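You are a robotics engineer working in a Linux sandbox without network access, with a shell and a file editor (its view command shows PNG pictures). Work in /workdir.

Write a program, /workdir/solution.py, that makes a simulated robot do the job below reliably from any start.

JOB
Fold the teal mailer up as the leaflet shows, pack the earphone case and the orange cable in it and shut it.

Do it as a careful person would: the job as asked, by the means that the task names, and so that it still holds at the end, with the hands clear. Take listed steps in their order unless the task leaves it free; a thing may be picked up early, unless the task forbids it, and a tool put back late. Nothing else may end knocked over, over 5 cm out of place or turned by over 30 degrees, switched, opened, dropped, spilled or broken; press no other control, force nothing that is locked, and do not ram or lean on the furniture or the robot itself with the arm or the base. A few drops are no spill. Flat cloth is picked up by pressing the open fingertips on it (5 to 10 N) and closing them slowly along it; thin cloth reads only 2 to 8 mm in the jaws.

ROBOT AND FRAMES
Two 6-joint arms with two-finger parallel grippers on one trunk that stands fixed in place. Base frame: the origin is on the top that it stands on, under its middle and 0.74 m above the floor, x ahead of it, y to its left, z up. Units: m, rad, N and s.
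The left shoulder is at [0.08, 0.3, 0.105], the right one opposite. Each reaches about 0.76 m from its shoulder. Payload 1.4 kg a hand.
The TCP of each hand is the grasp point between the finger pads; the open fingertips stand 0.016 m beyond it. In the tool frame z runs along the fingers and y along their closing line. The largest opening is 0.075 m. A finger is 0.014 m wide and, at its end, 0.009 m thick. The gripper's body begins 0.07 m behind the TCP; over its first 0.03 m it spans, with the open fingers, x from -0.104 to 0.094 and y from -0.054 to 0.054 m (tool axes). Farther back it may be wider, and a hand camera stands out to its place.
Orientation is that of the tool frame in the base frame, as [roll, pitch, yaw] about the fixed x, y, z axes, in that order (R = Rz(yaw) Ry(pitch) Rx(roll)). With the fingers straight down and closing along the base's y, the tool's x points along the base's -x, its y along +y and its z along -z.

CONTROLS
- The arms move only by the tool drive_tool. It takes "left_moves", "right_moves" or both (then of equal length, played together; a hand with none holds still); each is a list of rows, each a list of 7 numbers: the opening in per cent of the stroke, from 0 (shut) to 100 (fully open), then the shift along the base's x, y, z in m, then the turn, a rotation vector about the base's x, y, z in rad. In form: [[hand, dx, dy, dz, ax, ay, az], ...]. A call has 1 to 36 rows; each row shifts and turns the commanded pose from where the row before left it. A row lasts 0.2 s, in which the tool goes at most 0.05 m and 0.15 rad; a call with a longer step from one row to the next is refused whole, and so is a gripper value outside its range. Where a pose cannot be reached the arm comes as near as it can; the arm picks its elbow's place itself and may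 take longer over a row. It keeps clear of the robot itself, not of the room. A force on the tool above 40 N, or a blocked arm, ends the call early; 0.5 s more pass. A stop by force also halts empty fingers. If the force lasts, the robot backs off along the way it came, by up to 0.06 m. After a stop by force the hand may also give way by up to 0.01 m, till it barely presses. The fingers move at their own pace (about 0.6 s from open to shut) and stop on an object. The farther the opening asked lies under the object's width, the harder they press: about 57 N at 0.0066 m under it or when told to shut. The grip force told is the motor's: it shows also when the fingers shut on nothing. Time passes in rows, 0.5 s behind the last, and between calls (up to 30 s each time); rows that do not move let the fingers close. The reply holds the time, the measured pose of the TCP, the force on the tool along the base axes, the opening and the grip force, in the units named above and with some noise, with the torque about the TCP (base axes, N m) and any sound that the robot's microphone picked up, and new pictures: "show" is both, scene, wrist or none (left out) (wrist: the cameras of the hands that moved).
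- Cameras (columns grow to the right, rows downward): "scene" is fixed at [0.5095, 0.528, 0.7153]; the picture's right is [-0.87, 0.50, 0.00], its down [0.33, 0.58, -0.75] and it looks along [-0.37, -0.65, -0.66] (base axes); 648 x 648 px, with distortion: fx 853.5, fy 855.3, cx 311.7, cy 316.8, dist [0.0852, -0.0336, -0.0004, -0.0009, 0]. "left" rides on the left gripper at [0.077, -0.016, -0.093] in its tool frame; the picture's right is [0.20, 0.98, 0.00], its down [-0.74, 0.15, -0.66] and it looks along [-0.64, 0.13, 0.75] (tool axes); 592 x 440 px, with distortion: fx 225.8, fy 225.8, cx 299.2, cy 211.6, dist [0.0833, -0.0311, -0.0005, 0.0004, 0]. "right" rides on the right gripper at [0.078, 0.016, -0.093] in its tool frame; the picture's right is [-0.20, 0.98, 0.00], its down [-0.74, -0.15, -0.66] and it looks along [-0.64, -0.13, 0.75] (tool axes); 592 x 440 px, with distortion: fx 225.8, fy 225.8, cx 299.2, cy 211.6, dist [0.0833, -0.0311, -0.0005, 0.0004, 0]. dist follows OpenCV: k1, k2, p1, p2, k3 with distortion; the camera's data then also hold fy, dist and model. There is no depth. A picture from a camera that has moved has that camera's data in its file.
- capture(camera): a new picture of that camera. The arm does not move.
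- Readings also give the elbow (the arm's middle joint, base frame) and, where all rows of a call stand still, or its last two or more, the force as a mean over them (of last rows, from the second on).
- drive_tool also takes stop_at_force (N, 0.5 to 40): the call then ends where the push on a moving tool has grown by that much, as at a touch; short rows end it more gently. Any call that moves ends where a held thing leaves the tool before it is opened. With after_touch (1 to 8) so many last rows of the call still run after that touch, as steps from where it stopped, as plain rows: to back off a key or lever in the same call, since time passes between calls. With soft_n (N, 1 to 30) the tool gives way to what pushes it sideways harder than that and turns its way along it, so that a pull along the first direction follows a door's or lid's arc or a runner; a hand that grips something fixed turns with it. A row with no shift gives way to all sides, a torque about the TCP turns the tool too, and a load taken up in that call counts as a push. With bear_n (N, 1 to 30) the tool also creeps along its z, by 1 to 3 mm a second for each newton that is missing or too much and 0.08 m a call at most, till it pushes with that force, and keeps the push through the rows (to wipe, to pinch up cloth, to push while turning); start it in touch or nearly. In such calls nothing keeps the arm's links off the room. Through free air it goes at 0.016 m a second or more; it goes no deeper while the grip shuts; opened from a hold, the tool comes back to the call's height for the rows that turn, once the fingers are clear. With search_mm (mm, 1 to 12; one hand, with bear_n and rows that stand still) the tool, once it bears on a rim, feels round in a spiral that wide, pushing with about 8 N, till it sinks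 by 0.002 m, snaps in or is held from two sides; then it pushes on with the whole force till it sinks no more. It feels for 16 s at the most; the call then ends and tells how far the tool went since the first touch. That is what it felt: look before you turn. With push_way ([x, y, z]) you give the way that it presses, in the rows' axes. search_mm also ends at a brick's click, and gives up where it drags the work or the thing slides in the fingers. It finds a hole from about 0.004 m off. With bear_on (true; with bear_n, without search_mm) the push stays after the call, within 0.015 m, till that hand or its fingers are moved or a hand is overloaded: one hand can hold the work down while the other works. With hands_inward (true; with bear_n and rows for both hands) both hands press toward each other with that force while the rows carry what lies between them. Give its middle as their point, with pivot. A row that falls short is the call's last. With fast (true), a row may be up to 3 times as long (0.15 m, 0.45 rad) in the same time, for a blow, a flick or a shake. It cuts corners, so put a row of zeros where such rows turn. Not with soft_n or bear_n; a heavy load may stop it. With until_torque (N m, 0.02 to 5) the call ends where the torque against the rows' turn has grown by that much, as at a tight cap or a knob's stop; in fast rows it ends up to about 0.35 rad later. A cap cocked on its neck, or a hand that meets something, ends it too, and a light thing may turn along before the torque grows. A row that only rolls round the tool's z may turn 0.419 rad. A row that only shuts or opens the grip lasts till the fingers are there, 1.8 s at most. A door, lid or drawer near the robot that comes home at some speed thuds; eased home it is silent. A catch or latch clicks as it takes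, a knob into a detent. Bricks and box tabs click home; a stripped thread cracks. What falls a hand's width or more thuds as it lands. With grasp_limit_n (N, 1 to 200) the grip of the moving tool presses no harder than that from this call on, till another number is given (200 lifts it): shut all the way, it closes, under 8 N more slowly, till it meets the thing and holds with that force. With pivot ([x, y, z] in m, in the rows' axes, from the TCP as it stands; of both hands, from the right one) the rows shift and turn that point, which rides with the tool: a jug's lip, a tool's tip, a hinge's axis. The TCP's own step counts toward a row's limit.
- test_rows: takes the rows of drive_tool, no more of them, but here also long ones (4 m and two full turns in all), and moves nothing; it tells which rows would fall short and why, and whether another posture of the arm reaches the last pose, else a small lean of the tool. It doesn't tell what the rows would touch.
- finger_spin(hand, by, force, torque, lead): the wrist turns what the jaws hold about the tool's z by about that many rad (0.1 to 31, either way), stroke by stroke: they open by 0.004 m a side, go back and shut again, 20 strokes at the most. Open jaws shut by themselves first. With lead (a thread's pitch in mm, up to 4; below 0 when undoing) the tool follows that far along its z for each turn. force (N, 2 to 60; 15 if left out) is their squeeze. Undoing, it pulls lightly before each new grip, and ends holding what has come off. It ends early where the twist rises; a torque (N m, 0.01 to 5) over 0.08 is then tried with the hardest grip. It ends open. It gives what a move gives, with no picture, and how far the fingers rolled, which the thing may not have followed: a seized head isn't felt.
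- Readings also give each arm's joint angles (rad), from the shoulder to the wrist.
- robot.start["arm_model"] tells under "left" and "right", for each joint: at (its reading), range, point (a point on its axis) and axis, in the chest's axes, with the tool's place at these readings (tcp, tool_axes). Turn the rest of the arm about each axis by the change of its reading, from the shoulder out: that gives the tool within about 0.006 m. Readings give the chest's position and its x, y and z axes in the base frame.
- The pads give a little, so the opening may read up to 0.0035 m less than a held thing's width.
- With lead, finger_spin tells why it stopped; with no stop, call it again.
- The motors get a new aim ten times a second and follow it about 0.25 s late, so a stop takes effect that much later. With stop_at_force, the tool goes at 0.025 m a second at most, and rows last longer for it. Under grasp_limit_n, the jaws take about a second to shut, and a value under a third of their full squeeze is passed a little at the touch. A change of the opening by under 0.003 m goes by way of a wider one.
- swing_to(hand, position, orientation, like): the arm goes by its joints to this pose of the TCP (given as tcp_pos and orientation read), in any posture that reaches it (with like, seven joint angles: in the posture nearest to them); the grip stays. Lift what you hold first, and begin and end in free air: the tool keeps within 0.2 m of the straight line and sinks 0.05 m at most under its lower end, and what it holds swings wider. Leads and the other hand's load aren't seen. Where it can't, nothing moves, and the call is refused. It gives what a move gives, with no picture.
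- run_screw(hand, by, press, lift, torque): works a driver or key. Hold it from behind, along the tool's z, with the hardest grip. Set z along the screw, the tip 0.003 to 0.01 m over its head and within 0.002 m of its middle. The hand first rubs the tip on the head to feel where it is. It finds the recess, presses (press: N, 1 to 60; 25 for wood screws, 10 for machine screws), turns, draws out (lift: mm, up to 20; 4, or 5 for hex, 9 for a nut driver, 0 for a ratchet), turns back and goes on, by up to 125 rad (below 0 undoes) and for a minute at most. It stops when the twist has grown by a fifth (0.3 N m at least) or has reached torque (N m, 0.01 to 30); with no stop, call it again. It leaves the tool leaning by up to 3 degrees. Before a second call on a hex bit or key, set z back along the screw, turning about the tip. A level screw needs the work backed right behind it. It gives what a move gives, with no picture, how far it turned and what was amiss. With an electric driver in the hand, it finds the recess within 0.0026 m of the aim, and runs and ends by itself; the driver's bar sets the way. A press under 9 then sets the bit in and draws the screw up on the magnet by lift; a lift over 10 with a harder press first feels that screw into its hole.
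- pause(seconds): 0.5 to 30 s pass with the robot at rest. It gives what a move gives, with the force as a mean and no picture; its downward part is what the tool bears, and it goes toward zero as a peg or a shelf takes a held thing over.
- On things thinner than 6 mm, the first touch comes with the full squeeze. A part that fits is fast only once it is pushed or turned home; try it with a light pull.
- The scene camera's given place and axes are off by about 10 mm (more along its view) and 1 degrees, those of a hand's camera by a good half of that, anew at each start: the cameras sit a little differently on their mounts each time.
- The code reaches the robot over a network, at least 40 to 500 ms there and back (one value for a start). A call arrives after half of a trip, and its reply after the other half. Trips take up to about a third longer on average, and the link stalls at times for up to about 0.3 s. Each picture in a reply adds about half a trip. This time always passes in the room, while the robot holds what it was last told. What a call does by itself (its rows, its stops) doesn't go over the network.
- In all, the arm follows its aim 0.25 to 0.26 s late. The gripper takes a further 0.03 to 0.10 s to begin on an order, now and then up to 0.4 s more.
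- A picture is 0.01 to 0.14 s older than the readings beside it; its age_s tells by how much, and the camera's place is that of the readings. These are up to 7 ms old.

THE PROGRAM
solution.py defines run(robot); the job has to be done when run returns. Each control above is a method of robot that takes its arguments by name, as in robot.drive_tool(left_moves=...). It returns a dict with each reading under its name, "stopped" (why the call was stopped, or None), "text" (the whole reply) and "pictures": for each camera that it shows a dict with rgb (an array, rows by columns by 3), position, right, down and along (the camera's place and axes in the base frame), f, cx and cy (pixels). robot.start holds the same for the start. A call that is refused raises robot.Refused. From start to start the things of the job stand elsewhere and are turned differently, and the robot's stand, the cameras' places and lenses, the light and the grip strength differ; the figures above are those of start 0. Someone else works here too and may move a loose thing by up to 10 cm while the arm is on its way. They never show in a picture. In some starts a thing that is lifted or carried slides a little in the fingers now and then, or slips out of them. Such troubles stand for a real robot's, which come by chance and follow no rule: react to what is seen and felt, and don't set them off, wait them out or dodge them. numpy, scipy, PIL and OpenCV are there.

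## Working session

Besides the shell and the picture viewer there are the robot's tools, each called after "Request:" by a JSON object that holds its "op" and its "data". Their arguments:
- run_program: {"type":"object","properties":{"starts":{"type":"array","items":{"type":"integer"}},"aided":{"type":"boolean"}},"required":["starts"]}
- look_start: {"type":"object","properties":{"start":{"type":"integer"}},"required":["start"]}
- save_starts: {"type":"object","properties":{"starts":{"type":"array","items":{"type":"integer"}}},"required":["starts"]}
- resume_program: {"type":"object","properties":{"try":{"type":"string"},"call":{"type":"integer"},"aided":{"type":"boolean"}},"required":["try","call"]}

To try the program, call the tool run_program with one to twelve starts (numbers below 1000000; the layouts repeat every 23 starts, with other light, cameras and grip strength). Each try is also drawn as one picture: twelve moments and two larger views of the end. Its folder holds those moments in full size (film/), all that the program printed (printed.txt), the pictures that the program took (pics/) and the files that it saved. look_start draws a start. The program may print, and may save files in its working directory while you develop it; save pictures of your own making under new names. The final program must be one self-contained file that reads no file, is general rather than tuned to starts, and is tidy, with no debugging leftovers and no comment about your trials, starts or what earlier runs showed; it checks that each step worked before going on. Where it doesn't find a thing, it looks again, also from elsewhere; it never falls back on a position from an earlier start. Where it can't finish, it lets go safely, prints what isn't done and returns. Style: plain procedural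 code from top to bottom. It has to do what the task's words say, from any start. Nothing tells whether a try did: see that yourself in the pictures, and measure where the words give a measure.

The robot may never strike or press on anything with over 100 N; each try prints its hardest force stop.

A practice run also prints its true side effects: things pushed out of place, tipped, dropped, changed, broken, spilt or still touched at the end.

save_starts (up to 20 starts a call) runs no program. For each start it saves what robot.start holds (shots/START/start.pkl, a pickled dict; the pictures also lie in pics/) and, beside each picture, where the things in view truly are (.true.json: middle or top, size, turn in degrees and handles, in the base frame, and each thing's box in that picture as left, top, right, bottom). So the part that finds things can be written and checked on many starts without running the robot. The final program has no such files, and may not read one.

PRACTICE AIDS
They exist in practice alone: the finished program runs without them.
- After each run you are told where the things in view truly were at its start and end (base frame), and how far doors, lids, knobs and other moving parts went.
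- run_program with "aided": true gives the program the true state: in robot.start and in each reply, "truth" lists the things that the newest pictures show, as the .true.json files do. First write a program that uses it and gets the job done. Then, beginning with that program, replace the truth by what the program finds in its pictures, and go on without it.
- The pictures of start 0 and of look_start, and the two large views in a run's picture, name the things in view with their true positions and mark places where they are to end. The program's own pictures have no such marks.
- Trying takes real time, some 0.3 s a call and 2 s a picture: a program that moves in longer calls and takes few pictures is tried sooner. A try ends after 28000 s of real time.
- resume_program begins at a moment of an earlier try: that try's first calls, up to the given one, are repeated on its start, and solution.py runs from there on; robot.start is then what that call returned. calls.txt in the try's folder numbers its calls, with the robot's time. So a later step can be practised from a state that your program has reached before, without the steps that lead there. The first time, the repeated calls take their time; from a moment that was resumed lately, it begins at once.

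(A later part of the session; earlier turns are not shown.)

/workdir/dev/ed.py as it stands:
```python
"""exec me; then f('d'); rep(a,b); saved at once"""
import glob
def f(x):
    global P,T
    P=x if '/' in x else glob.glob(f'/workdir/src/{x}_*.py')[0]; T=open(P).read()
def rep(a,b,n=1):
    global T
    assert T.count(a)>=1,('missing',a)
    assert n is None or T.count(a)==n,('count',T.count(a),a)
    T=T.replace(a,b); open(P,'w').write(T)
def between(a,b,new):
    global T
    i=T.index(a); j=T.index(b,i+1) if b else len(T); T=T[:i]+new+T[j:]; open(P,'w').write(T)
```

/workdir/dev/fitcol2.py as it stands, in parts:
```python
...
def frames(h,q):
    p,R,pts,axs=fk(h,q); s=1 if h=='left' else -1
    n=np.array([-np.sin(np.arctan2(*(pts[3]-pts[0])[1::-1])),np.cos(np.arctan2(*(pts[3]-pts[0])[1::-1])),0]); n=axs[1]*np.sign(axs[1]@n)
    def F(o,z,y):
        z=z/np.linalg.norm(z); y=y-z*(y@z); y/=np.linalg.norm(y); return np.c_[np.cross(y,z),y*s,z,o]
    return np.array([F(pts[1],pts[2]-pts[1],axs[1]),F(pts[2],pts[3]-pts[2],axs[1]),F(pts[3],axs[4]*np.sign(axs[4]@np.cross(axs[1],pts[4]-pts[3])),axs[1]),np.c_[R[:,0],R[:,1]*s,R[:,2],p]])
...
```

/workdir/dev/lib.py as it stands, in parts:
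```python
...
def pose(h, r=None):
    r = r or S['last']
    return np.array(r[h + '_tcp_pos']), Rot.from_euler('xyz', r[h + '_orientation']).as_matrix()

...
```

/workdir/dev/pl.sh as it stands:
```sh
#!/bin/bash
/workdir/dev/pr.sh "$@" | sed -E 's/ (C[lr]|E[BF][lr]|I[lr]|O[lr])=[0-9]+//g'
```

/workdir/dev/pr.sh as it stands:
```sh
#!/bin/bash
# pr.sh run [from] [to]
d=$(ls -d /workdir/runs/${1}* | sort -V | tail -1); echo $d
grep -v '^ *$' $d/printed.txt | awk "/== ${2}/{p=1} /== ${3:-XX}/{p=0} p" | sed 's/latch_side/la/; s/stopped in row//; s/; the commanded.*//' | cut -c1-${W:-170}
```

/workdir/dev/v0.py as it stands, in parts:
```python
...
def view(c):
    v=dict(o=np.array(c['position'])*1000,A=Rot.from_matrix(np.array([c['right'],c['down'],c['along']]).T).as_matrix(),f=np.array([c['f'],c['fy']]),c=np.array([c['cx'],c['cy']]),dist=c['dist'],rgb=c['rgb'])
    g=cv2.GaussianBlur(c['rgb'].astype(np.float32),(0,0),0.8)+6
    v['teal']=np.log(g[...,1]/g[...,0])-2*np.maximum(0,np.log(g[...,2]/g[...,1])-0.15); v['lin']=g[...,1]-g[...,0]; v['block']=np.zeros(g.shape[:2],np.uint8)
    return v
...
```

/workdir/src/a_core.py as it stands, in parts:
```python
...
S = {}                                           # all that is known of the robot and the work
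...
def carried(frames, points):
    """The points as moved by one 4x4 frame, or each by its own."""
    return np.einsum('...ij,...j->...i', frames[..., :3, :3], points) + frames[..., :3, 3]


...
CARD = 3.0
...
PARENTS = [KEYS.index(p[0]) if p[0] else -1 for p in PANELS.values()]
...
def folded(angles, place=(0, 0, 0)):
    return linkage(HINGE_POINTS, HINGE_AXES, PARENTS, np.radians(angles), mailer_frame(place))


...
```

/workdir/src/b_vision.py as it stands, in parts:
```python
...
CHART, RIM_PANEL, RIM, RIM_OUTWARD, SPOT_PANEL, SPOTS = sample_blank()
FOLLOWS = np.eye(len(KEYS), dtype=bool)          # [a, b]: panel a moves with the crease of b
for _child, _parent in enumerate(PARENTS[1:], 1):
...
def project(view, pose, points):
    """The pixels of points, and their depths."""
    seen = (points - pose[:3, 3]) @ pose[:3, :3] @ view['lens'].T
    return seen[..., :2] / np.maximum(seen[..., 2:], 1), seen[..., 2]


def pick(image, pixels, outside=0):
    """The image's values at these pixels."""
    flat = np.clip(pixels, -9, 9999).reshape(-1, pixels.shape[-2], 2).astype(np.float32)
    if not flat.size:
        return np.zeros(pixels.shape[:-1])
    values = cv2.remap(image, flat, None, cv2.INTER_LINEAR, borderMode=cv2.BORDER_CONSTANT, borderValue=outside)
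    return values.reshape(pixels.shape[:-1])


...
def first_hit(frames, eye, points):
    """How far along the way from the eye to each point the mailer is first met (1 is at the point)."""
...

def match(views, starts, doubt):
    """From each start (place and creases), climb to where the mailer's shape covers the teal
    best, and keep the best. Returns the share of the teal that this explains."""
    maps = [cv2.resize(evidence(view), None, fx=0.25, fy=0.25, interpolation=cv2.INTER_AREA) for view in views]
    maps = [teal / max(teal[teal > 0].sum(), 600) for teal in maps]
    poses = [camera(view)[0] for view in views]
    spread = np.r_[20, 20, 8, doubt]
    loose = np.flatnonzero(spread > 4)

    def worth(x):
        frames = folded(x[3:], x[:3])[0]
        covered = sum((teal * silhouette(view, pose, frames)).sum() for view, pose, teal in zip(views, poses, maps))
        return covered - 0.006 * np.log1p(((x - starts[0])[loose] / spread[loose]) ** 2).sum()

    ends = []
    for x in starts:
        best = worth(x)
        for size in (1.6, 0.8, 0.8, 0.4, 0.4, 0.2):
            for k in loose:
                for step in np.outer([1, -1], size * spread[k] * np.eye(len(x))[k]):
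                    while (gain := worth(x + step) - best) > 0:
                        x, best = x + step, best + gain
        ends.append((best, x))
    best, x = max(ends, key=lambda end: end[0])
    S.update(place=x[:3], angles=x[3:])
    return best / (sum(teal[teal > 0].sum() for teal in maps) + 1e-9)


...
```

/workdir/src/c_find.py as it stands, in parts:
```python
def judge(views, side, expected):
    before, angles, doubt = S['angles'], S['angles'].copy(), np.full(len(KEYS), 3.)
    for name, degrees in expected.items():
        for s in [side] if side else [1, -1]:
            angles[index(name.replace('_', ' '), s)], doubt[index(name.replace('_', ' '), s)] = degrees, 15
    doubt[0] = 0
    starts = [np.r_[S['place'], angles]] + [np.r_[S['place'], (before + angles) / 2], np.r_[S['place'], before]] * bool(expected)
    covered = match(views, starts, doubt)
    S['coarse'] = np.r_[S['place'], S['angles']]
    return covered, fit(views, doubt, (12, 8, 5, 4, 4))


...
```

View /tmp/a.png

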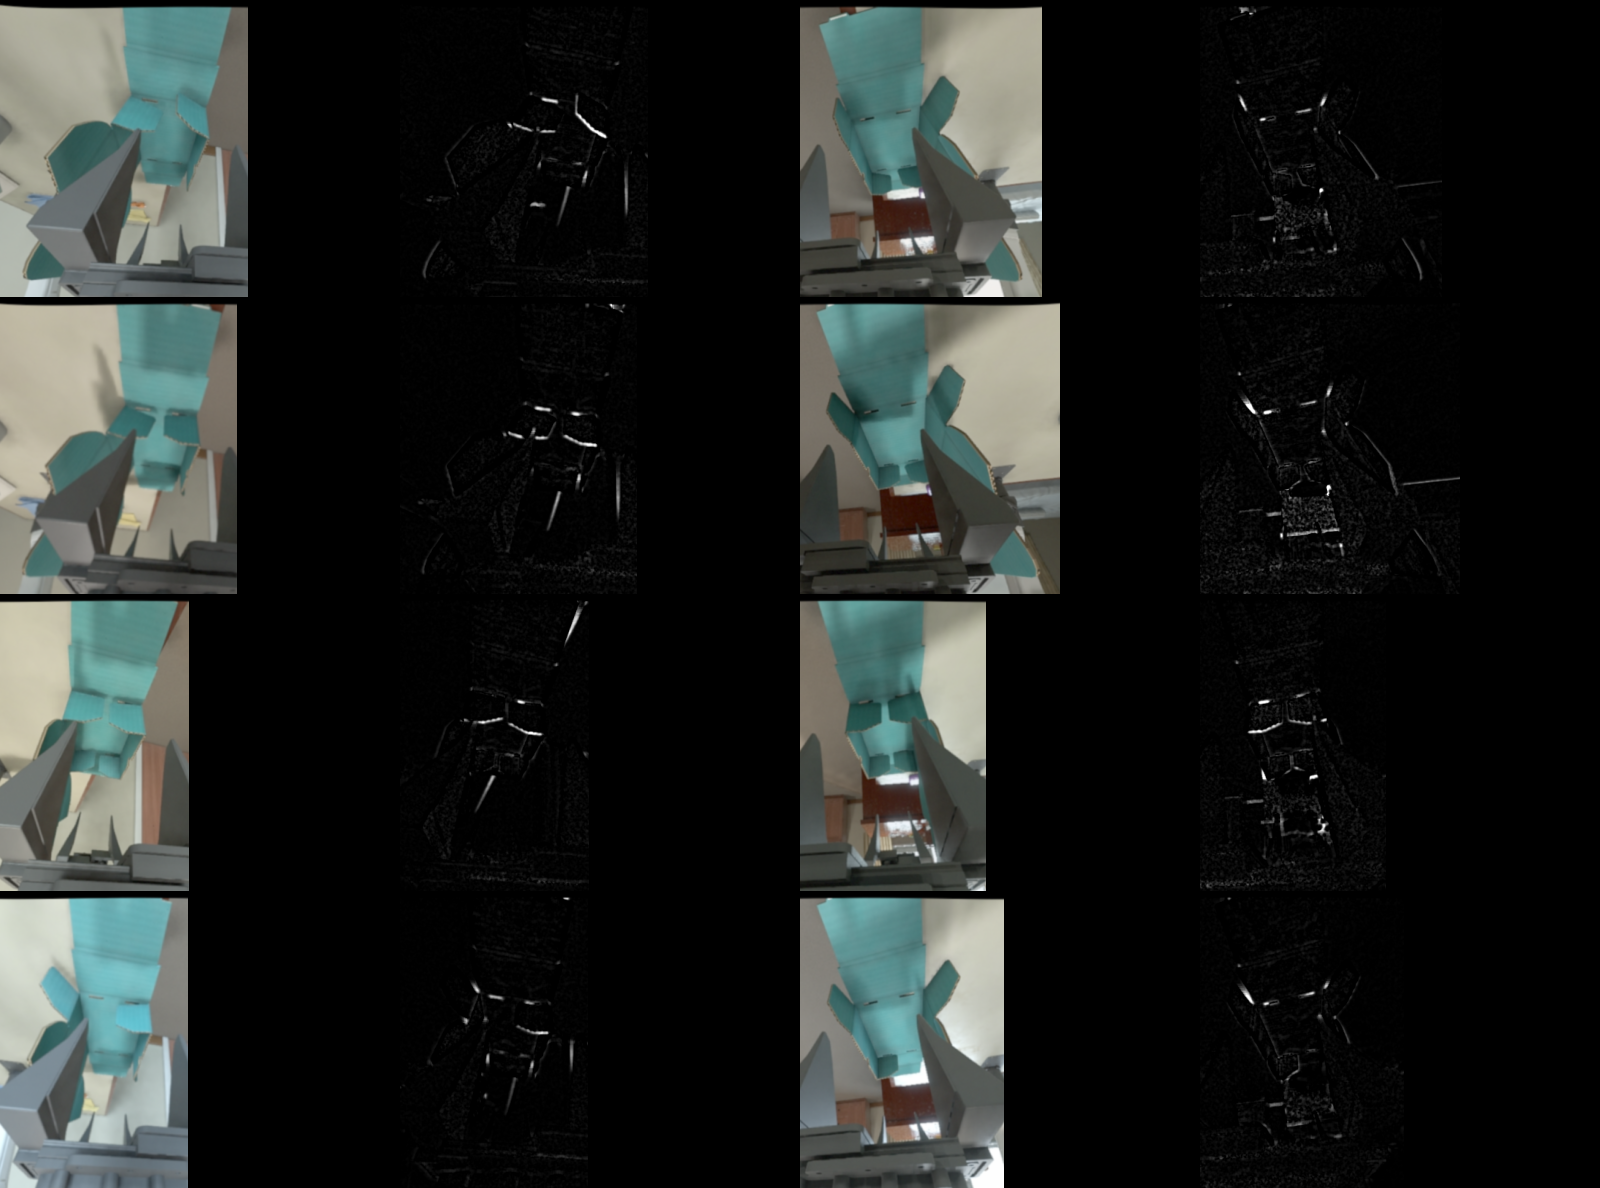

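```bash
cd /workdir; cat > /tmp/e.py <<'E'
exec(open('/workdir/dev/ed.py').read())
f('b')
rep('''FOLLOWS = np.eye''','''CUT = CHART[tuple(np.round(2 * ((RIM + 2 * RIM_OUTWARD)[:, :2] + [295, 235])).astype(int).T)] < 0
FOLLOWS = np.eye''')
rep('''def match(views, starts, doubt):
    """From each start (place and creases), climb to where the mailer's shape covers the teal
    best, and keep the best. Returns the share of the teal that this explains."""
''','''def cut_edge(view, pose, frames, panel, lines):
    """How well the panel's cut edge lies on the thin pale lines of the picture."""
    own, eye = CUT & (RIM_PANEL == panel), pose[:3, 3]
    points = carried(frames[panel], RIM[own] + CARD / 2 * Z)
    outward, sight = RIM_OUTWARD[own] @ frames[panel, :3, :3].T, eye - points
    pixels, depths = project(view, pose, points)
    facing = (outward * sight).sum(1) > 0.25 * np.linalg.norm(sight, axis=1)
    return pick(lines, pixels[facing & (depths > 25) & (first_hit(frames, eye, points + outward) > 0.98)]).sum()


def pale_lines(view):
    """Up to 1 on thin pale lines within the teal, a little below 0 on plain teal."""
    closed = cv2.morphologyEx(view['teal'], cv2.MORPH_CLOSE, np.ones((7, 7)))
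    lines = cv2.dilate(np.clip((closed - view['teal']) / 0.25, 0, 1), np.ones((3, 3)))
    return cv2.GaussianBlur(((lines - 0.3) * (closed > 0.4) * (view['hidden'] == 0)).astype(np.float32), (0, 0), 1)


def match(views, starts, doubt):
    """From each start (place and creases), climb to where the mailer's shape covers the teal
    best, and keep the best; then try all angles of the doubtful flaps. Returns the share of
    the teal that this explains."""
''')
rep('''    best, x = max(ends, key=lambda end: end[0])
    S.update(place=x[:3], angles=x[3:])
    return best /''','''    x = max(ends, key=lambda end: end[0])[1]
    lines = [pale_lines(view) for view in views]
    for flap in set(loose[3:] - 3) - set(PARENTS):
        trials = [np.where(np.arange(len(x)) == 3 + flap, degrees, x) for degrees in range(-36, 150, 4)]
        x = max(trials, key=lambda x: worth(x) + 0.003 * sum(
            cut_edge(view, pose, folded(x[3:], x[:3])[0], flap, line) for view, pose, line in zip(views, poses, lines)))
    S.update(place=x[:3], angles=x[3:])
    return worth(x) /''')
f('c')
rep("    S['coarse'] = np.r_[S['place'], S['angles']]\n","")
E
python3 /tmp/e.py; A=10 python3 dev/ev.py 075,076,077,078,079,08 fold_ears,set_back,raise_front,raise_back,nudge,wing,tuck,corner,lid 2>&1 | cut -c1-190
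```

```text
multiprocessing.pool.RemoteTraceback: 
"""
Traceback (most recent call last):
  File "/workdir/dev/ev.py", line 10, in one
    try: res=judge(v,k.pop('side',0),k)
             ~~~~~^^^^^^^^^^^^^^^^^^^^^
  File "<string>", line 610, in judge
  File "<string>", line 576, in match
  File "<string>", line 576, in <lambda>
  File "<string>", line 577, in <genexpr>
  File "<string>", line 538, in cut_edge
  File "<string>", line 393, in pick
ValueError: cannot reshape array of size 0 into shape (0,2)
"""

The above exception was the direct cause of the following exception:

Traceback (most recent call last):
  File "/workdir/dev/ev.py", line 16, in <module>
    with mp.Pool(2) as P: R=sum(P.map(one,runs,1),[])
                                ~~~~~^^^^^^^^^^^^
ValueError: cannot reshape array of size 0 into shape (0,2)
```

```bash
cd /workdir; cat > /tmp/e.py <<'E'
exec(open('/workdir/dev/ed.py').read())
f('b')
rep('''    flat = np.clip(pixels, -9, 9999).reshape(-1, pixels.shape[-2], 2).astype(np.float32)
    if not flat.size:
        return np.zeros(pixels.shape[:-1])
''','''    if not pixels.size:
        return np.zeros(pixels.shape[:-1])
    flat = np.clip(pixels, -9, 9999).reshape(-1, pixels.shape[-2], 2).astype(np.float32)
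''')
E
python3 /tmp/e.py; A=10 python3 dev/ev.py 075,076,077,078,079,08 fold_ears,set_back,raise_front,raise_back,nudge,wing,tuck,corner,lid 2>&1 | cut -c1-190
```

```text
raise_back:32    n20 med[0.5 0.4 0.2] max[1.3 1.2 0.6] cover 0.91/0.94 edge 0.95/0.96 0.8s
raise_front:19   n3 med[0.9 0.2 0.2] max[0.9 0.2 0.4] cover 0.89/0.90 edge 0.92/0.94 0.7s
set_back:20      n20 med[0.4 0.3 0.3] max[1.2 0.8 0.9] cover 0.86/0.89 edge 0.89/0.92 0.8s
fold_ears:7      n6 med[0.5 0.2 0.2] max[1.1 1.  0.6] cover 0.88/0.92 edge 0.91/0.94 0.8s
nudge_back:13    n3 med[0.1 0.5 0.4] max[0.8 1.2 0.5] cover 0.90/0.92 edge 0.94/0.95 0.3s
raise_front:20   n17 med[0.3 0.3 0.3] max[1.  1.  0.8] cover 0.87/0.90 edge 0.91/0.93 0.8s
fold_ears:9      n34 med[0.4 0.3 0.3] max[1.  1.1 0.9] cover 0.83/0.89 edge 0.83/0.93 0.8s
      076/12 15 [0.1 0.3 0.7] EBr=168 | 0.88 0.92 prior 4 
      076/20 15 [-0.5  0.7 -0.2] EBr=164 | 0.91 0.94 prior 9 
      076/3 15 [ 0.3 -0.2  0.6] EBr=169 | 0.89 0.83 prior 4 
      076/4 15 [0.4 0.2 0.5] EBr=164 | 0.90 0.94 prior 3 
      078/12 14 [-0.1  0.3 -0.7] EFr=-11 | 0.84 0.86 prior 10 
fold_wings:2     n2 med[1.3 1.4 0.6] max[1.4 1.7 0.7] cover 0.73/0.73 edge 0.86/0.88 0.1s
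      079/3 20 [-1.3 -1.7 -0.5] Wr=-29 | 0.73 0.86 prior 21 
fold_wings:7     n2 med[2.  2.7 0.2] max[2.  2.8 0.3] cover 0.66/0.74 edge 0.79/0.82 0.6s
      079/3 21 [-1.9 -2.5 -0.3] Wr=-184 | 0.66 0.79 prior 27 
      080/3 20 [-2.  -2.8 -0. ] Wr=-18 | 0.81 0.86 prior 6 
close_lid:3      n2 med[0.9 1.9 0.6] max[1.3 2.5 0.6] cover 0.53/0.62 edge 0.59/0.65 0.2s
      079/3 22 [ 1.3 -2.5 -0.6] T=-28 Wr=68 | 0.53 0.59 prior 22 
      080/3 21 [-0.5 -1.4  0.6] Wr=69 | 0.70 0.70 prior 11 
shut_lid:19      n1 med[13.7 17.9 56.6] max[13.7 17.9 56.6] cover -4.56/-4.56 edge 0.00/0.00 0.5s
      080/3 22 [-13.7 -17.9  56.6]  | -4.56 0.00 prior 36 
hold_lid:3       n3 med[0.9 1.3 0.4] max[1.2 1.3 0.5] cover 0.77/0.78 edge 0.90/0.90 0.2s
hold_lid:5       n1 med[2.  2.3 0.1] max[2.  2.3 0.1] cover 0.81/0.81 edge 0.77/0.77 0.5s
      081/3 1 [-2.  -2.3 -0.1] T=51 | 0.81 0.77 prior 4 tilt1
fold_wings:6     n2 med[1.8 2.4 0.3] max[1.8 2.5 0.6] cover 0.79/0.79 edge 0.79/0.83 0.7s
      081/3 2 [-1.7 -2.5 -0.6] Wr=-15 | 0.79 0.86 prior 5 
take_corner:4    n2 med[12.5  7.4  8.7] max[24.7 12.9 16.8] cover 0.51/0.65 edge 0.11/0.48 0.9s
      083/3 2 [-24.7  12.9  16.8] F=-31 T=-132 Wl=13 Wr=38 | 0.51 0.11 prior 52 tilt30
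shut_lid:14      n3 med[8.4 1.9 0.2] max[9.5 3.3 0.7] cover 0.60/0.74 edge 0.37/0.49 0.5s
      083/3 3 [-8.4  1.4 -0.2] F=31 L=-22 | 0.60 0.37 prior 33 tilt26
      083/3 4 [-4.9 -3.3 -0.7] T=9 | 0.75 0.49 prior 34 tilt10
      083/3 5 [9.5 1.9 0.1]  | 0.74 0.53 prior 2 tilt8
shut_lid:18      n5 med[15.6  0.5  0.2] max[17.1  1.5  0.3] cover 0.69/0.72 edge 0.42/0.46 0.4s
      083/3 6 [15.7  1.   0. ] L=13 | 0.69 0.43 prior 1 tilt15
      083/3 7 [17.1  0.3  0.2] L=22 | 0.72 0.46 prior 1 tilt18
      083/3 8 [15.6 -0.2 -0.1] F=20 L=24 | 0.73 0.42 prior 1 tilt19
      083/3 9 [12.4 -0.5 -0.3] F=-19 L=13 | 0.70 0.46 prior 2 tilt14
shut_lid:26      n1 med[46.2  1.8  4.8] max[46.2  1.8  4.8] cover -3.43/-3.43 edge 0.00/0.00 0.4s
      083/3 10 [-46.2   1.8  -4.8]  | -3.43 0.00 prior 33 
break_tuck:13    n3 med[1.5 2.3 0.5] max[1.7 2.3 0.5] cover 0.80/0.80 edge 0.76/0.76 0.4s
take_corner:10   n2 med[2.1 2.  0.5] max[2.4 2.2 0.7] cover 0.72/0.74 edge 0.86/0.87 0.7s
shut_lid:16      n4 med[0.6 1.3 0.2] max[0.8 1.8 0.4] cover 0.78/0.80 edge 0.85/0.86 0.4s
      085/3 4 [-0.2  1.3 -0.4] T=17 | 0.80 0.86 prior 33 
      085/3 5 [-0.5  1.4  0.2] T=16 | 0.83 0.86 prior 25 
shut_lid:11      n1 med[1.2 0.6 0.6] max[1.2 0.6 0.6] cover 0.84/0.84 edge 0.86/0.86 0.5s
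```

```bash
cd /workdir; dev/pl.sh 086 break; dev/pl.sh 078_start15 find back | tail -12; dev/pl.sh 078_start7 park | tail -12;  dev/pl.sh 078_start12 earsL earsR | head -8
```

```text
/workdir/runs/086_start3
== break 320
[321] break_tuck:9 l(-93,5,211) e(-2,0,0) w0 | 311,4,1  B=85 F=87 L=4 Wl=104 Wr=172
[322] insist:4 l(-70,4,212) e(-1,0,0) w0 r(-62,-57,109) e(-1,2,0) w5 | 311,5,1  T=7
[323] insist:4 l(-60,6,211) e(-1,1,-1) w0 r(-60,-56,109) e(-2,1,0) w5 | 310,2,-1  L=7 T=9
[324] insist:4 l(-57,6,211) e(-5,0,-1) w0 r(-60,-56,109) e(-1,0,0) w5 | 311,1,-1  T=12
[325] insist:4 l(-52,6,209) e(-5,0,0) w0 r(-60,-56,109) e(-1,0,0) w5 | 311,1,-1  T=17
[326] insist:4 l(-48,6,207) e(-6,-1,1) w0 r(-59,-57,109) e(0,-1,0) w5 | 311,1,-1  T=23
[327] insist:4 l(-46,5,205) e(-8,-1,3) w0 r(-59,-57,109) e(0,-1,0) w5 | 312,1,-1  T=28
[328] insist:4 l(-41,6,202) e(-7,-1,5) w0 r(-60,-56,109) e(1,-1,0) w5 | 312,1,0  T=36
[329] insist:4 l(-22,7,184) e(11,1,-8) w0 r(-61,-56,109) e(3,0,0) w5 | 314,3,1  L=4 T=84
[330] break_tuck:11 l(-61,29,232) e(1,0,-1) w0 r(-61,-57,108) e(3,1,-1) w5 | 314,5,1  T=47
[331] break_tuck:12 l(-1,170,152) e(2,2,2) w75 | 314,6,1 
[335] LOOK break_tuck:13 314,6,1 B=85 F=87 L=3 T=47 Wl=104 Wr=172
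== corner 335
[336] take_corner:5 l(-64,7,204) e(-1,2,3) w36 | 314,6,1  
[337] insist:4 l(-60,6,195) e(-1,1,4) w48 | 314,6,1  
[338] insist:4 l(-59,4,183) e(-3,-1,1) w54 | 314,6,1  T=59
[339] insist:4 l(-54,5,176) e(1,0,1) w58 | 314,6,1  T=73
[340] insist:4 l(-53,6,166) e(0,1,-2) w60 | 314,6,1  T=86
[341] insist:4 l(-53,6,158) e(0,1,-2) w60 | 314,6,1  T=97
[342] insist:4 l(-53,7,157) e(0,1,0) w61 | 314,5,1  
[343] take_corner:7 l(-48,6,159) e(-4,1,-2) w43 | 312,6,1  T=103
   STOP  3 (left hand): the held thing left the tool
[345] release_wing:4 r(-46,-162,139) e(-4,0,0) w55 | 313,9,3  L=9 T=115 Wr=107
[346] take_corner:9 l(-43,5,149) e(3,1,-6) w41 r(-6,-173,150) e(-1,0,0) w75 | 313,9,3  L=10
[350] LOOK take_corner:10 313,9,3 B=85 F=87 L=10 T=115 Wl=103 Wr=106
== shut 350
[351] shut_lid:10 l(-33,5,148) e(4,0,-6) w40 | 313,9,3  L=16
[352] shut_lid:10 l(-21,7,142) e(3,2,-8) w42 | 312,9,3  B=86 L=20 Wr=105
[353] shut_lid:10 l(-10,6,136) e(0,1,-7) w41 | 312,9,3  L=30
[354] shut_lid:10 l(2,5,127) e(-1,0,-6) w41 | 312,9,3  L=40
[355] shut_lid:10 l(12,6,115) e(-2,1,-6) w41 | 312,9,2  L=50
[356] shut_lid:10 l(18,5,103) e(-5,1,-8) w41 | 310,10,2  L=59
[357] shut_lid:10 l(25,5,92) e(-7,2,-8) w41 | 307,11,2  L=68
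[358] shut_lid:10 l(28,6,81) e(-9,2,-8) w41 | 306,11,2  L=75
   STOP  2 (left hand): the held thing left the tool
[360] shut_lid:10 l(38,4,82) e(-5,0,3) w39 | 302,10,2  F=84 L=77 T=101
[364] LOOK shut_lid:11 302,10,2 B=88 F=84 L=77 T=101 Wl=103 Wr=103
[365] shut_lid:12 l(32,5,75) e(-8,0,-3) w50 | 302,10,2 tilt1 L=79
[366] shut_lid:13 l(20,5,69) e(-16,2,-11) w70 | 320,13,0  L=90 T=88 Wr=103
[367] shut_lid:14 l(21,5,64) e(-16,2,-5) w70 | 321,13,0  L=95 T=84
[369] shut_lid:16 l(31,14,135) e(-4,3,-15) w70 | 325,13,-1  
[370] shut_lid:17 l(-13,163,116) e(-1,1,-9) w75 r(6,-167,124) e(0,1,-1) w75 | 325,13,-1  
[374] LOOK shut_lid:18 325,13,-1 B=87 F=84 L=95 T=84 Wl=103 Wr=103
== edge 17
[18] drag:3 l(77,150,-3) e(-2,7,1) w0 r(91,-124,-1) e(3,-2,3) w0 | 252,60,28  
[19] carry:6 l(111,143,-3) e(0,2,1) w0 r(104,-122,-3) e(-1,1,1) w0 | 319,21,1  F=-2
[20] drag:5 l(91,202,55) e(0,1,-5) w0 r(106,-138,57) e(0,0,-3) w0 | 327,6,-3  
[21] bring_to_edge:3 l(12,198,110) e(3,1,0) w75 r(28,-143,110) e(3,0,0) w75 | 327,6,-3  
[26] calibrate:3 l(-46,116,110) e(2,2,0) w75 r(-36,-105,110) e(1,0,0) w75 | 327,6,-3  F=178
[30] calibrate:3 l(-9,138,56) e(0,0,-1) w50 r(3,-126,58) e(-1,-1,1) w50 | 327,6,-3  F=-2
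[34] calibrate:3 l(-39,204,68) e(3,-1,-2) w75 r(-23,-195,70) e(0,0,0) w75 | 327,6,-3  F=178
[38] calibrate:3 l(-9,156,60) e(0,0,0) w75 r(4,-143,61) e(-1,0,1) w75 | 327,6,-3  F=-2
[42] calibrate:3 l(-12,207,100) e(0,1,0) w75 r(7,-194,100) e(0,-1,0) w75 | 327,6,-3  F=178
CAL [328.3   8.1  -2.2] [325.   9.  -2.] edge 367.0 [-0.1 -0.4  0.6 -1.1 -0.2  0.7] [-0.4  0.2  0.4 -0.8 -0.1 -0.2] [-0.8 11.  19.1 -1.  -0.2 -0. ]
[46] bring_to_edge:11 l(21,165,125) e(1,0,0) w75 r(19,-166,126) e(-1,-1,1) w75 | 328,8,-2  F=-2
[29] pick_up:20 l(131,296,66) e(1,-4,-4) w0 | 171,-112,25  
[30] pick_up:22 l(130,296,65) e(0,-4,-5) w75 | 171,-112,25  
FAILED Traceback (most recent call last):
  File "solution.py", line 1256, in run
    stage()
    ~~~~~^^
  File "solution.py", line 743, in park_case
    against, rotation = pick_up('earphone case', 1, [(0, -60), (90, 0)])
                        ~~~~~~~^^^^^^^^^^^^^^^^^^^^^^^^^^^^^^^^^^^^^^^^^
  File "solution.py", line 730, in pick_up
    raise Trouble(f'the {thing} is not in the hand')
<run_path>.Trouble: the earphone case is not in the hand
/workdir/runs/078_start12
== earsL 96
[97] grip_front:1 r(59,-63,24) e(-3,0,2) w3 | 337,45,4  F=85 Wr=16
[98] fold_ears:2 l(12,186,101) e(-1,1,1) w0 | 338,45,4  
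[99] fold_back_ear:5 l(-105,116,17) e(-7,3,-1) w0 | 339,44,4  B=94 EBl=-53
[100] fold_back_ear:7 l(-37,61,19) e(-9,2,-1) w0 | 350,40,5 tilt1 B=81 F=89
[101] push_home:4 l(-46,46,21) e(0,0,1) w0 | 346,41,5  B=78 F=88
[103] fold_back_ear:10 l(-18,148,50) e(-1,1,0) w0 | 346,43,4  EBr=-30
```

```bash
cd /workdir; dev/pl.sh 078_start7 park | head -20; dev/pl.sh 078_start15 find edge | tail -8; dev/pl.sh 078_start12 setback earsL | tail -3; dev/pl.sh 078_start15 back front | tail -14; for s in 3 9 16 20; do dev/pl.sh 078_start$s edge back | grep -E "drag|carry|CAL"; done
```

```text
/workdir/runs/078_start7
== park 17
   SPOT earphone case [159.2 229.5  95.2   0.9] ('157,226,10', 94)
   SPOT earphone case [159.2 229.5  95.2   0.9] ('157,226,10', 94)
[21] pick_up:13 l(132,300,70) e(1,-1,0) w75 | 171,-112,25  
   SPOT earphone case [158.  228.   90.    0.9] ('157,226,10', 94)
   REACH left   row 5 (row 5: the arm would meet the robot's body; short by 0.005 m and 0.0 rad)
   REACH left   row 1 (row 1: the arm would meet the robot's body; short by 0.014 m and 0.017 rad)
[25] pick_up:18 l(132,311,17) e(-2,-3,13) w75 | 171,-112,25  
   REACH left   row 1 (row 1: the arm would meet the robot's body; short by 0.014 m and 0.017 rad)
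   STOP  3 (left hand): the held thing left the tool
[28] pick_up:19 l(136,319,20) e(1,6,16) w0 | 171,-112,25  
[29] pick_up:20 l(131,296,66) e(1,-4,-4) w0 | 171,-112,25  
[30] pick_up:22 l(130,296,65) e(0,-4,-5) w75 | 171,-112,25  
FAILED Traceback (most recent call last):
  File "solution.py", line 1256, in run
    stage()
    ~~~~~^^
  File "solution.py", line 743, in park_case
    against, rotation = pick_up('earphone case', 1, [(0, -60), (90, 0)])
== find 0
[1] find_blank:3 l(118,187,150) e(2,0,0) w75 r(-181,-311,150) e(2,-1,0) w75 | 247,70,31  
[6] calibrate:3 l(81,127,113) e(1,0,3) w75 r(-87,-149,109) e(-2,-2,-1) w75 | 247,70,31  
[10] calibrate:3 l(84,114,91) e(0,0,1) w75 r(-71,-144,90) e(1,0,0) w75 | 247,70,31  
[14] calibrate:3 l(45,91,99) e(0,2,-1) w75 r(-69,-100,100) e(-1,-1,0) w75 | 247,70,31  
CAL [249.9  67.6  30.3] [247.  70.  31.] edge 367.0 [ 0.7 -0.6  0.6 -1.1 -0.1  1.3] [-0.6  0.4  0.5 -0.5 -0.3 -0.2] [-2.1  6.  17.  -1.1 -0.2  0. ]
== park 17
   SPOT earphone case [213.4 340.6  81.3   0.9] ('214,339,10', 80)
[91] set_back:18 r(-47,-209,99) e(-1,1,-1) w0 | 344,30,2  
[92] set_back:19 l(21,166,124) e(0,1,-1) w75 r(16,-166,124) e(1,-1,-1) w75 | 344,30,2  
[96] LOOK set_back:20 344,30,2 B=96 EBl=-35 EBr=-35 EFl=-22 EFr=-19 F=72 Wr=13
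/workdir/runs/078_start15
== back 46
[47] raise_back:16 l(106,60,29) e(2,0,4) w0 r(-161,-141,47) e(1,-1,2) w75 | 328,8,-2  
[48] raise_back:18 l(104,61,-7) e(1,0,12) w0 | 329,7,-2 tilt8 B=-4 F=-7 L=-2
[49] raise_back:19 r(-164,-91,46) e(1,-1,1) w75 | 330,8,-2 tilt8 Wr=2
[50] raise_back:20 l(6,60,43) e(0,0,-2) w0 | 330,8,-2 tilt6 B=-1 F=-2
[51] press_down:2 l(6,62,-1) e(-1,2,-3) w0 | 329,8,-2  B=6 L=2 Wr=12
[52] raise_back:22 r(-102,-79,105) e(0,-1,1) w75 | 329,8,-2  B=0 Wr=32
[53] raise_back:25 l(12,112,17) e(-1,0,1) w0 | 329,8,-2  
[54] press_down:2 l(13,114,0) e(0,2,-2) w0 | 329,8,-2  
[55] raise_back:27 r(72,-75,38) e(2,-9,-7) w75 | 329,8,-2  
[56] raise_back:29 r(-62,-166,117) e(-1,1,-1) w75 | 329,8,-2  
[57] raise_back:31 l(20,165,124) e(1,-1,-1) w75 r(19,-165,125) e(0,-1,0) w75 | 329,7,-2  
[61] LOOK raise_back:32 329,7,-2 F=-2 Wr=32
[28] drag:3 l(83,148,-2) e(0,14,2) w0 r(82,-150,-3) e(-1,-20,1) w0 | 222,-80,-4  
[29] carry:6 l(83,149,-4) e(-5,12,0) w0 r(84,-146,-4) e(-2,-19,0) w0 | 336,26,1  
[30] drag:5 l(87,177,55) e(-1,5,-5) w0 r(84,-169,55) e(0,-2,-5) w0 | 337,28,1  
CAL [336.4  27.3   0.4] [340.  30.   1.] edge 361.0 [ 0.7 -0.4  0.5 -0.8 -0.1 -1.6] [ 0.   0.1  0.4  0.9  1.8 -0.4] [ -2.5   3.8 -13.9   0.4   0.5   1.9]
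[28] drag:3 l(84,149,-3) e(-1,14,1) w0 r(85,-148,-3) e(0,-18,1) w0 | 234,-169,5  
[29] carry:6 l(85,148,-3) e(-5,13,1) w0 r(87,-148,-6) e(0,-18,-2) w0 | 326,29,1  EFr=-2
[30] drag:5 l(86,175,57) e(-1,3,-3) w0 r(89,-169,53) e(0,-1,-7) w0 | 328,31,0  
CAL [327.3  29.1  -0.3] [339.  34.   0.] edge 353.0 [ 0.2 -0.4  1.3  0.5 -1.2  1.9] [-0.2 -0.2  1.4  2.2  2.   2.4] [-2.9 -0.6  8.8  1.   1.4  0.9]
[30] drag:3 l(80,148,-2) e(-2,14,2) w0 r(81,-149,-2) e(-1,-19,2) w0 | 194,-75,-13  
[31] carry:6 l(88,149,-4) e(-2,13,0) w0 r(82,-146,-2) e(-3,-18,2) w0 | 352,26,1  
[32] drag:5 l(90,177,58) e(0,4,-2) w0 r(81,-170,56) e(-1,-3,-4) w0 | 353,27,1  EFr=-2
CAL [350.5  24.8   0.9] [340.  23.   1.] edge 377.0 [ 0.4 -0.1 -0.  -2.6  1.9 -0.7] [-0.4 -0.3  0.5 -3.  -2.2 -2.3] [ 2.6  2.9 10.7 -0.4  0.3 -0.5]
[28] drag:3 l(82,148,-3) e(0,17,1) w0 r(81,-150,-4) e(-1,-17,0) w0 | 199,-44,-26  
[29] carry:6 l(87,147,-4) e(-3,14,0) w0 r(82,-150,-5) e(-5,-18,-1) w0 | 345,31,0  
[30] drag:5 l(89,173,55) e(0,2,-5) w0 r(85,-173,54) e(-1,-3,-6) w0 | 346,31,0  EFr=-2
CAL [346.1  29.9   0. ] [338.  31.   0.] edge 373.0 [-0.5 -0.  -0.  -1.8 -1.3  2.9] [ 0.6 -0.   0.2 -2.1  2.4  4. ] [-2.5  1.9 -6.6  0.2 -0.5 -0.5]
```

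```bash
cd /workdir; dev/pl.sh 078_start12 front earsL | grep -E "F=|LOOK|STOP|REACH"; grep -h "LOOK raise_front\|LOOK set_back" runs/07[678]*/printed.txt | sed -E 's/.*(raise_front|set_back).* B=([0-9]+).* F=([0-9]+).*/\1 B\2 F\3/' | paste -sd' ' | fold -w 200
```

```text
[71] raise_front:8 l(-17,-13,26) e(-2,2,1) w0 r(140,-50,20) e(2,0,0) w0 | 342,30,1  F=-2 L=3
[74] raise_front:12 r(24,-38,26) e(10,-3,-4) w0 | 342,30,1  EFl=-17 EFr=-17 F=143
[76] push_home:4 r(23,-38,23) e(13,-3,2) w0 | 342,30,1  EFl=-26 EFr=-26 F=146
[77] push_home:4 r(20,-40,18) e(10,-5,-3) w0 | 342,30,1  EFl=-39 EFr=-36 F=150
[79] raise_front:16 r(88,-35,93) e(1,0,0) w0 | 342,30,1  EFl=-22 EFr=-19 F=90
[84] LOOK raise_front:20 342,30,1 B=72 EFl=-22 EFr=-19 F=90 Wr=18
[90] set_back:16 r(-91,-59,44) e(0,-1,-2) w0 | 344,30,2  B=96 EBl=-35 EBr=-35 F=72 L=-0 Wr=13
[96] LOOK set_back:20 344,30,2 B=96 EBl=-35 EBr=-35 EFl=-22 EFr=-19 F=72 Wr=13
raise_front B72 F90 set_back B96 F72 raise_front B73 F89 set_back B95 F72 raise_front B72 F90 set_back B96 F72 raise_front B73 F90 set_back B94 F72 raise_front B74 F89 set_back B96 F72 raise_front B72
 F89 set_back B95 F72 raise_front B73 F90 set_back B95 F72 raise_front B72 F89 set_back B96 F72 raise_front B72 F90 set_back B94 F72 raise_front B72 F89 set_back B95 F72 raise_front B72 F89 set_back B
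95 F72 raise_front B72 F90 set_back B96 F72 [75] LOOK raise_front:20 329,7,-2 EFl=-22 EFr=-18 F=90 Wr=32 [87] LOOK set_back:20 329,7,-2 EFl=-22 EFr=-18 F=90 Wr=31 raise_front B72 F89 set_back B95 F72 
raise_front B72 F90 set_back B96 F72 raise_front B72 F90 set_back B94 F72 raise_front B72 F89 set_back B95 F72
```

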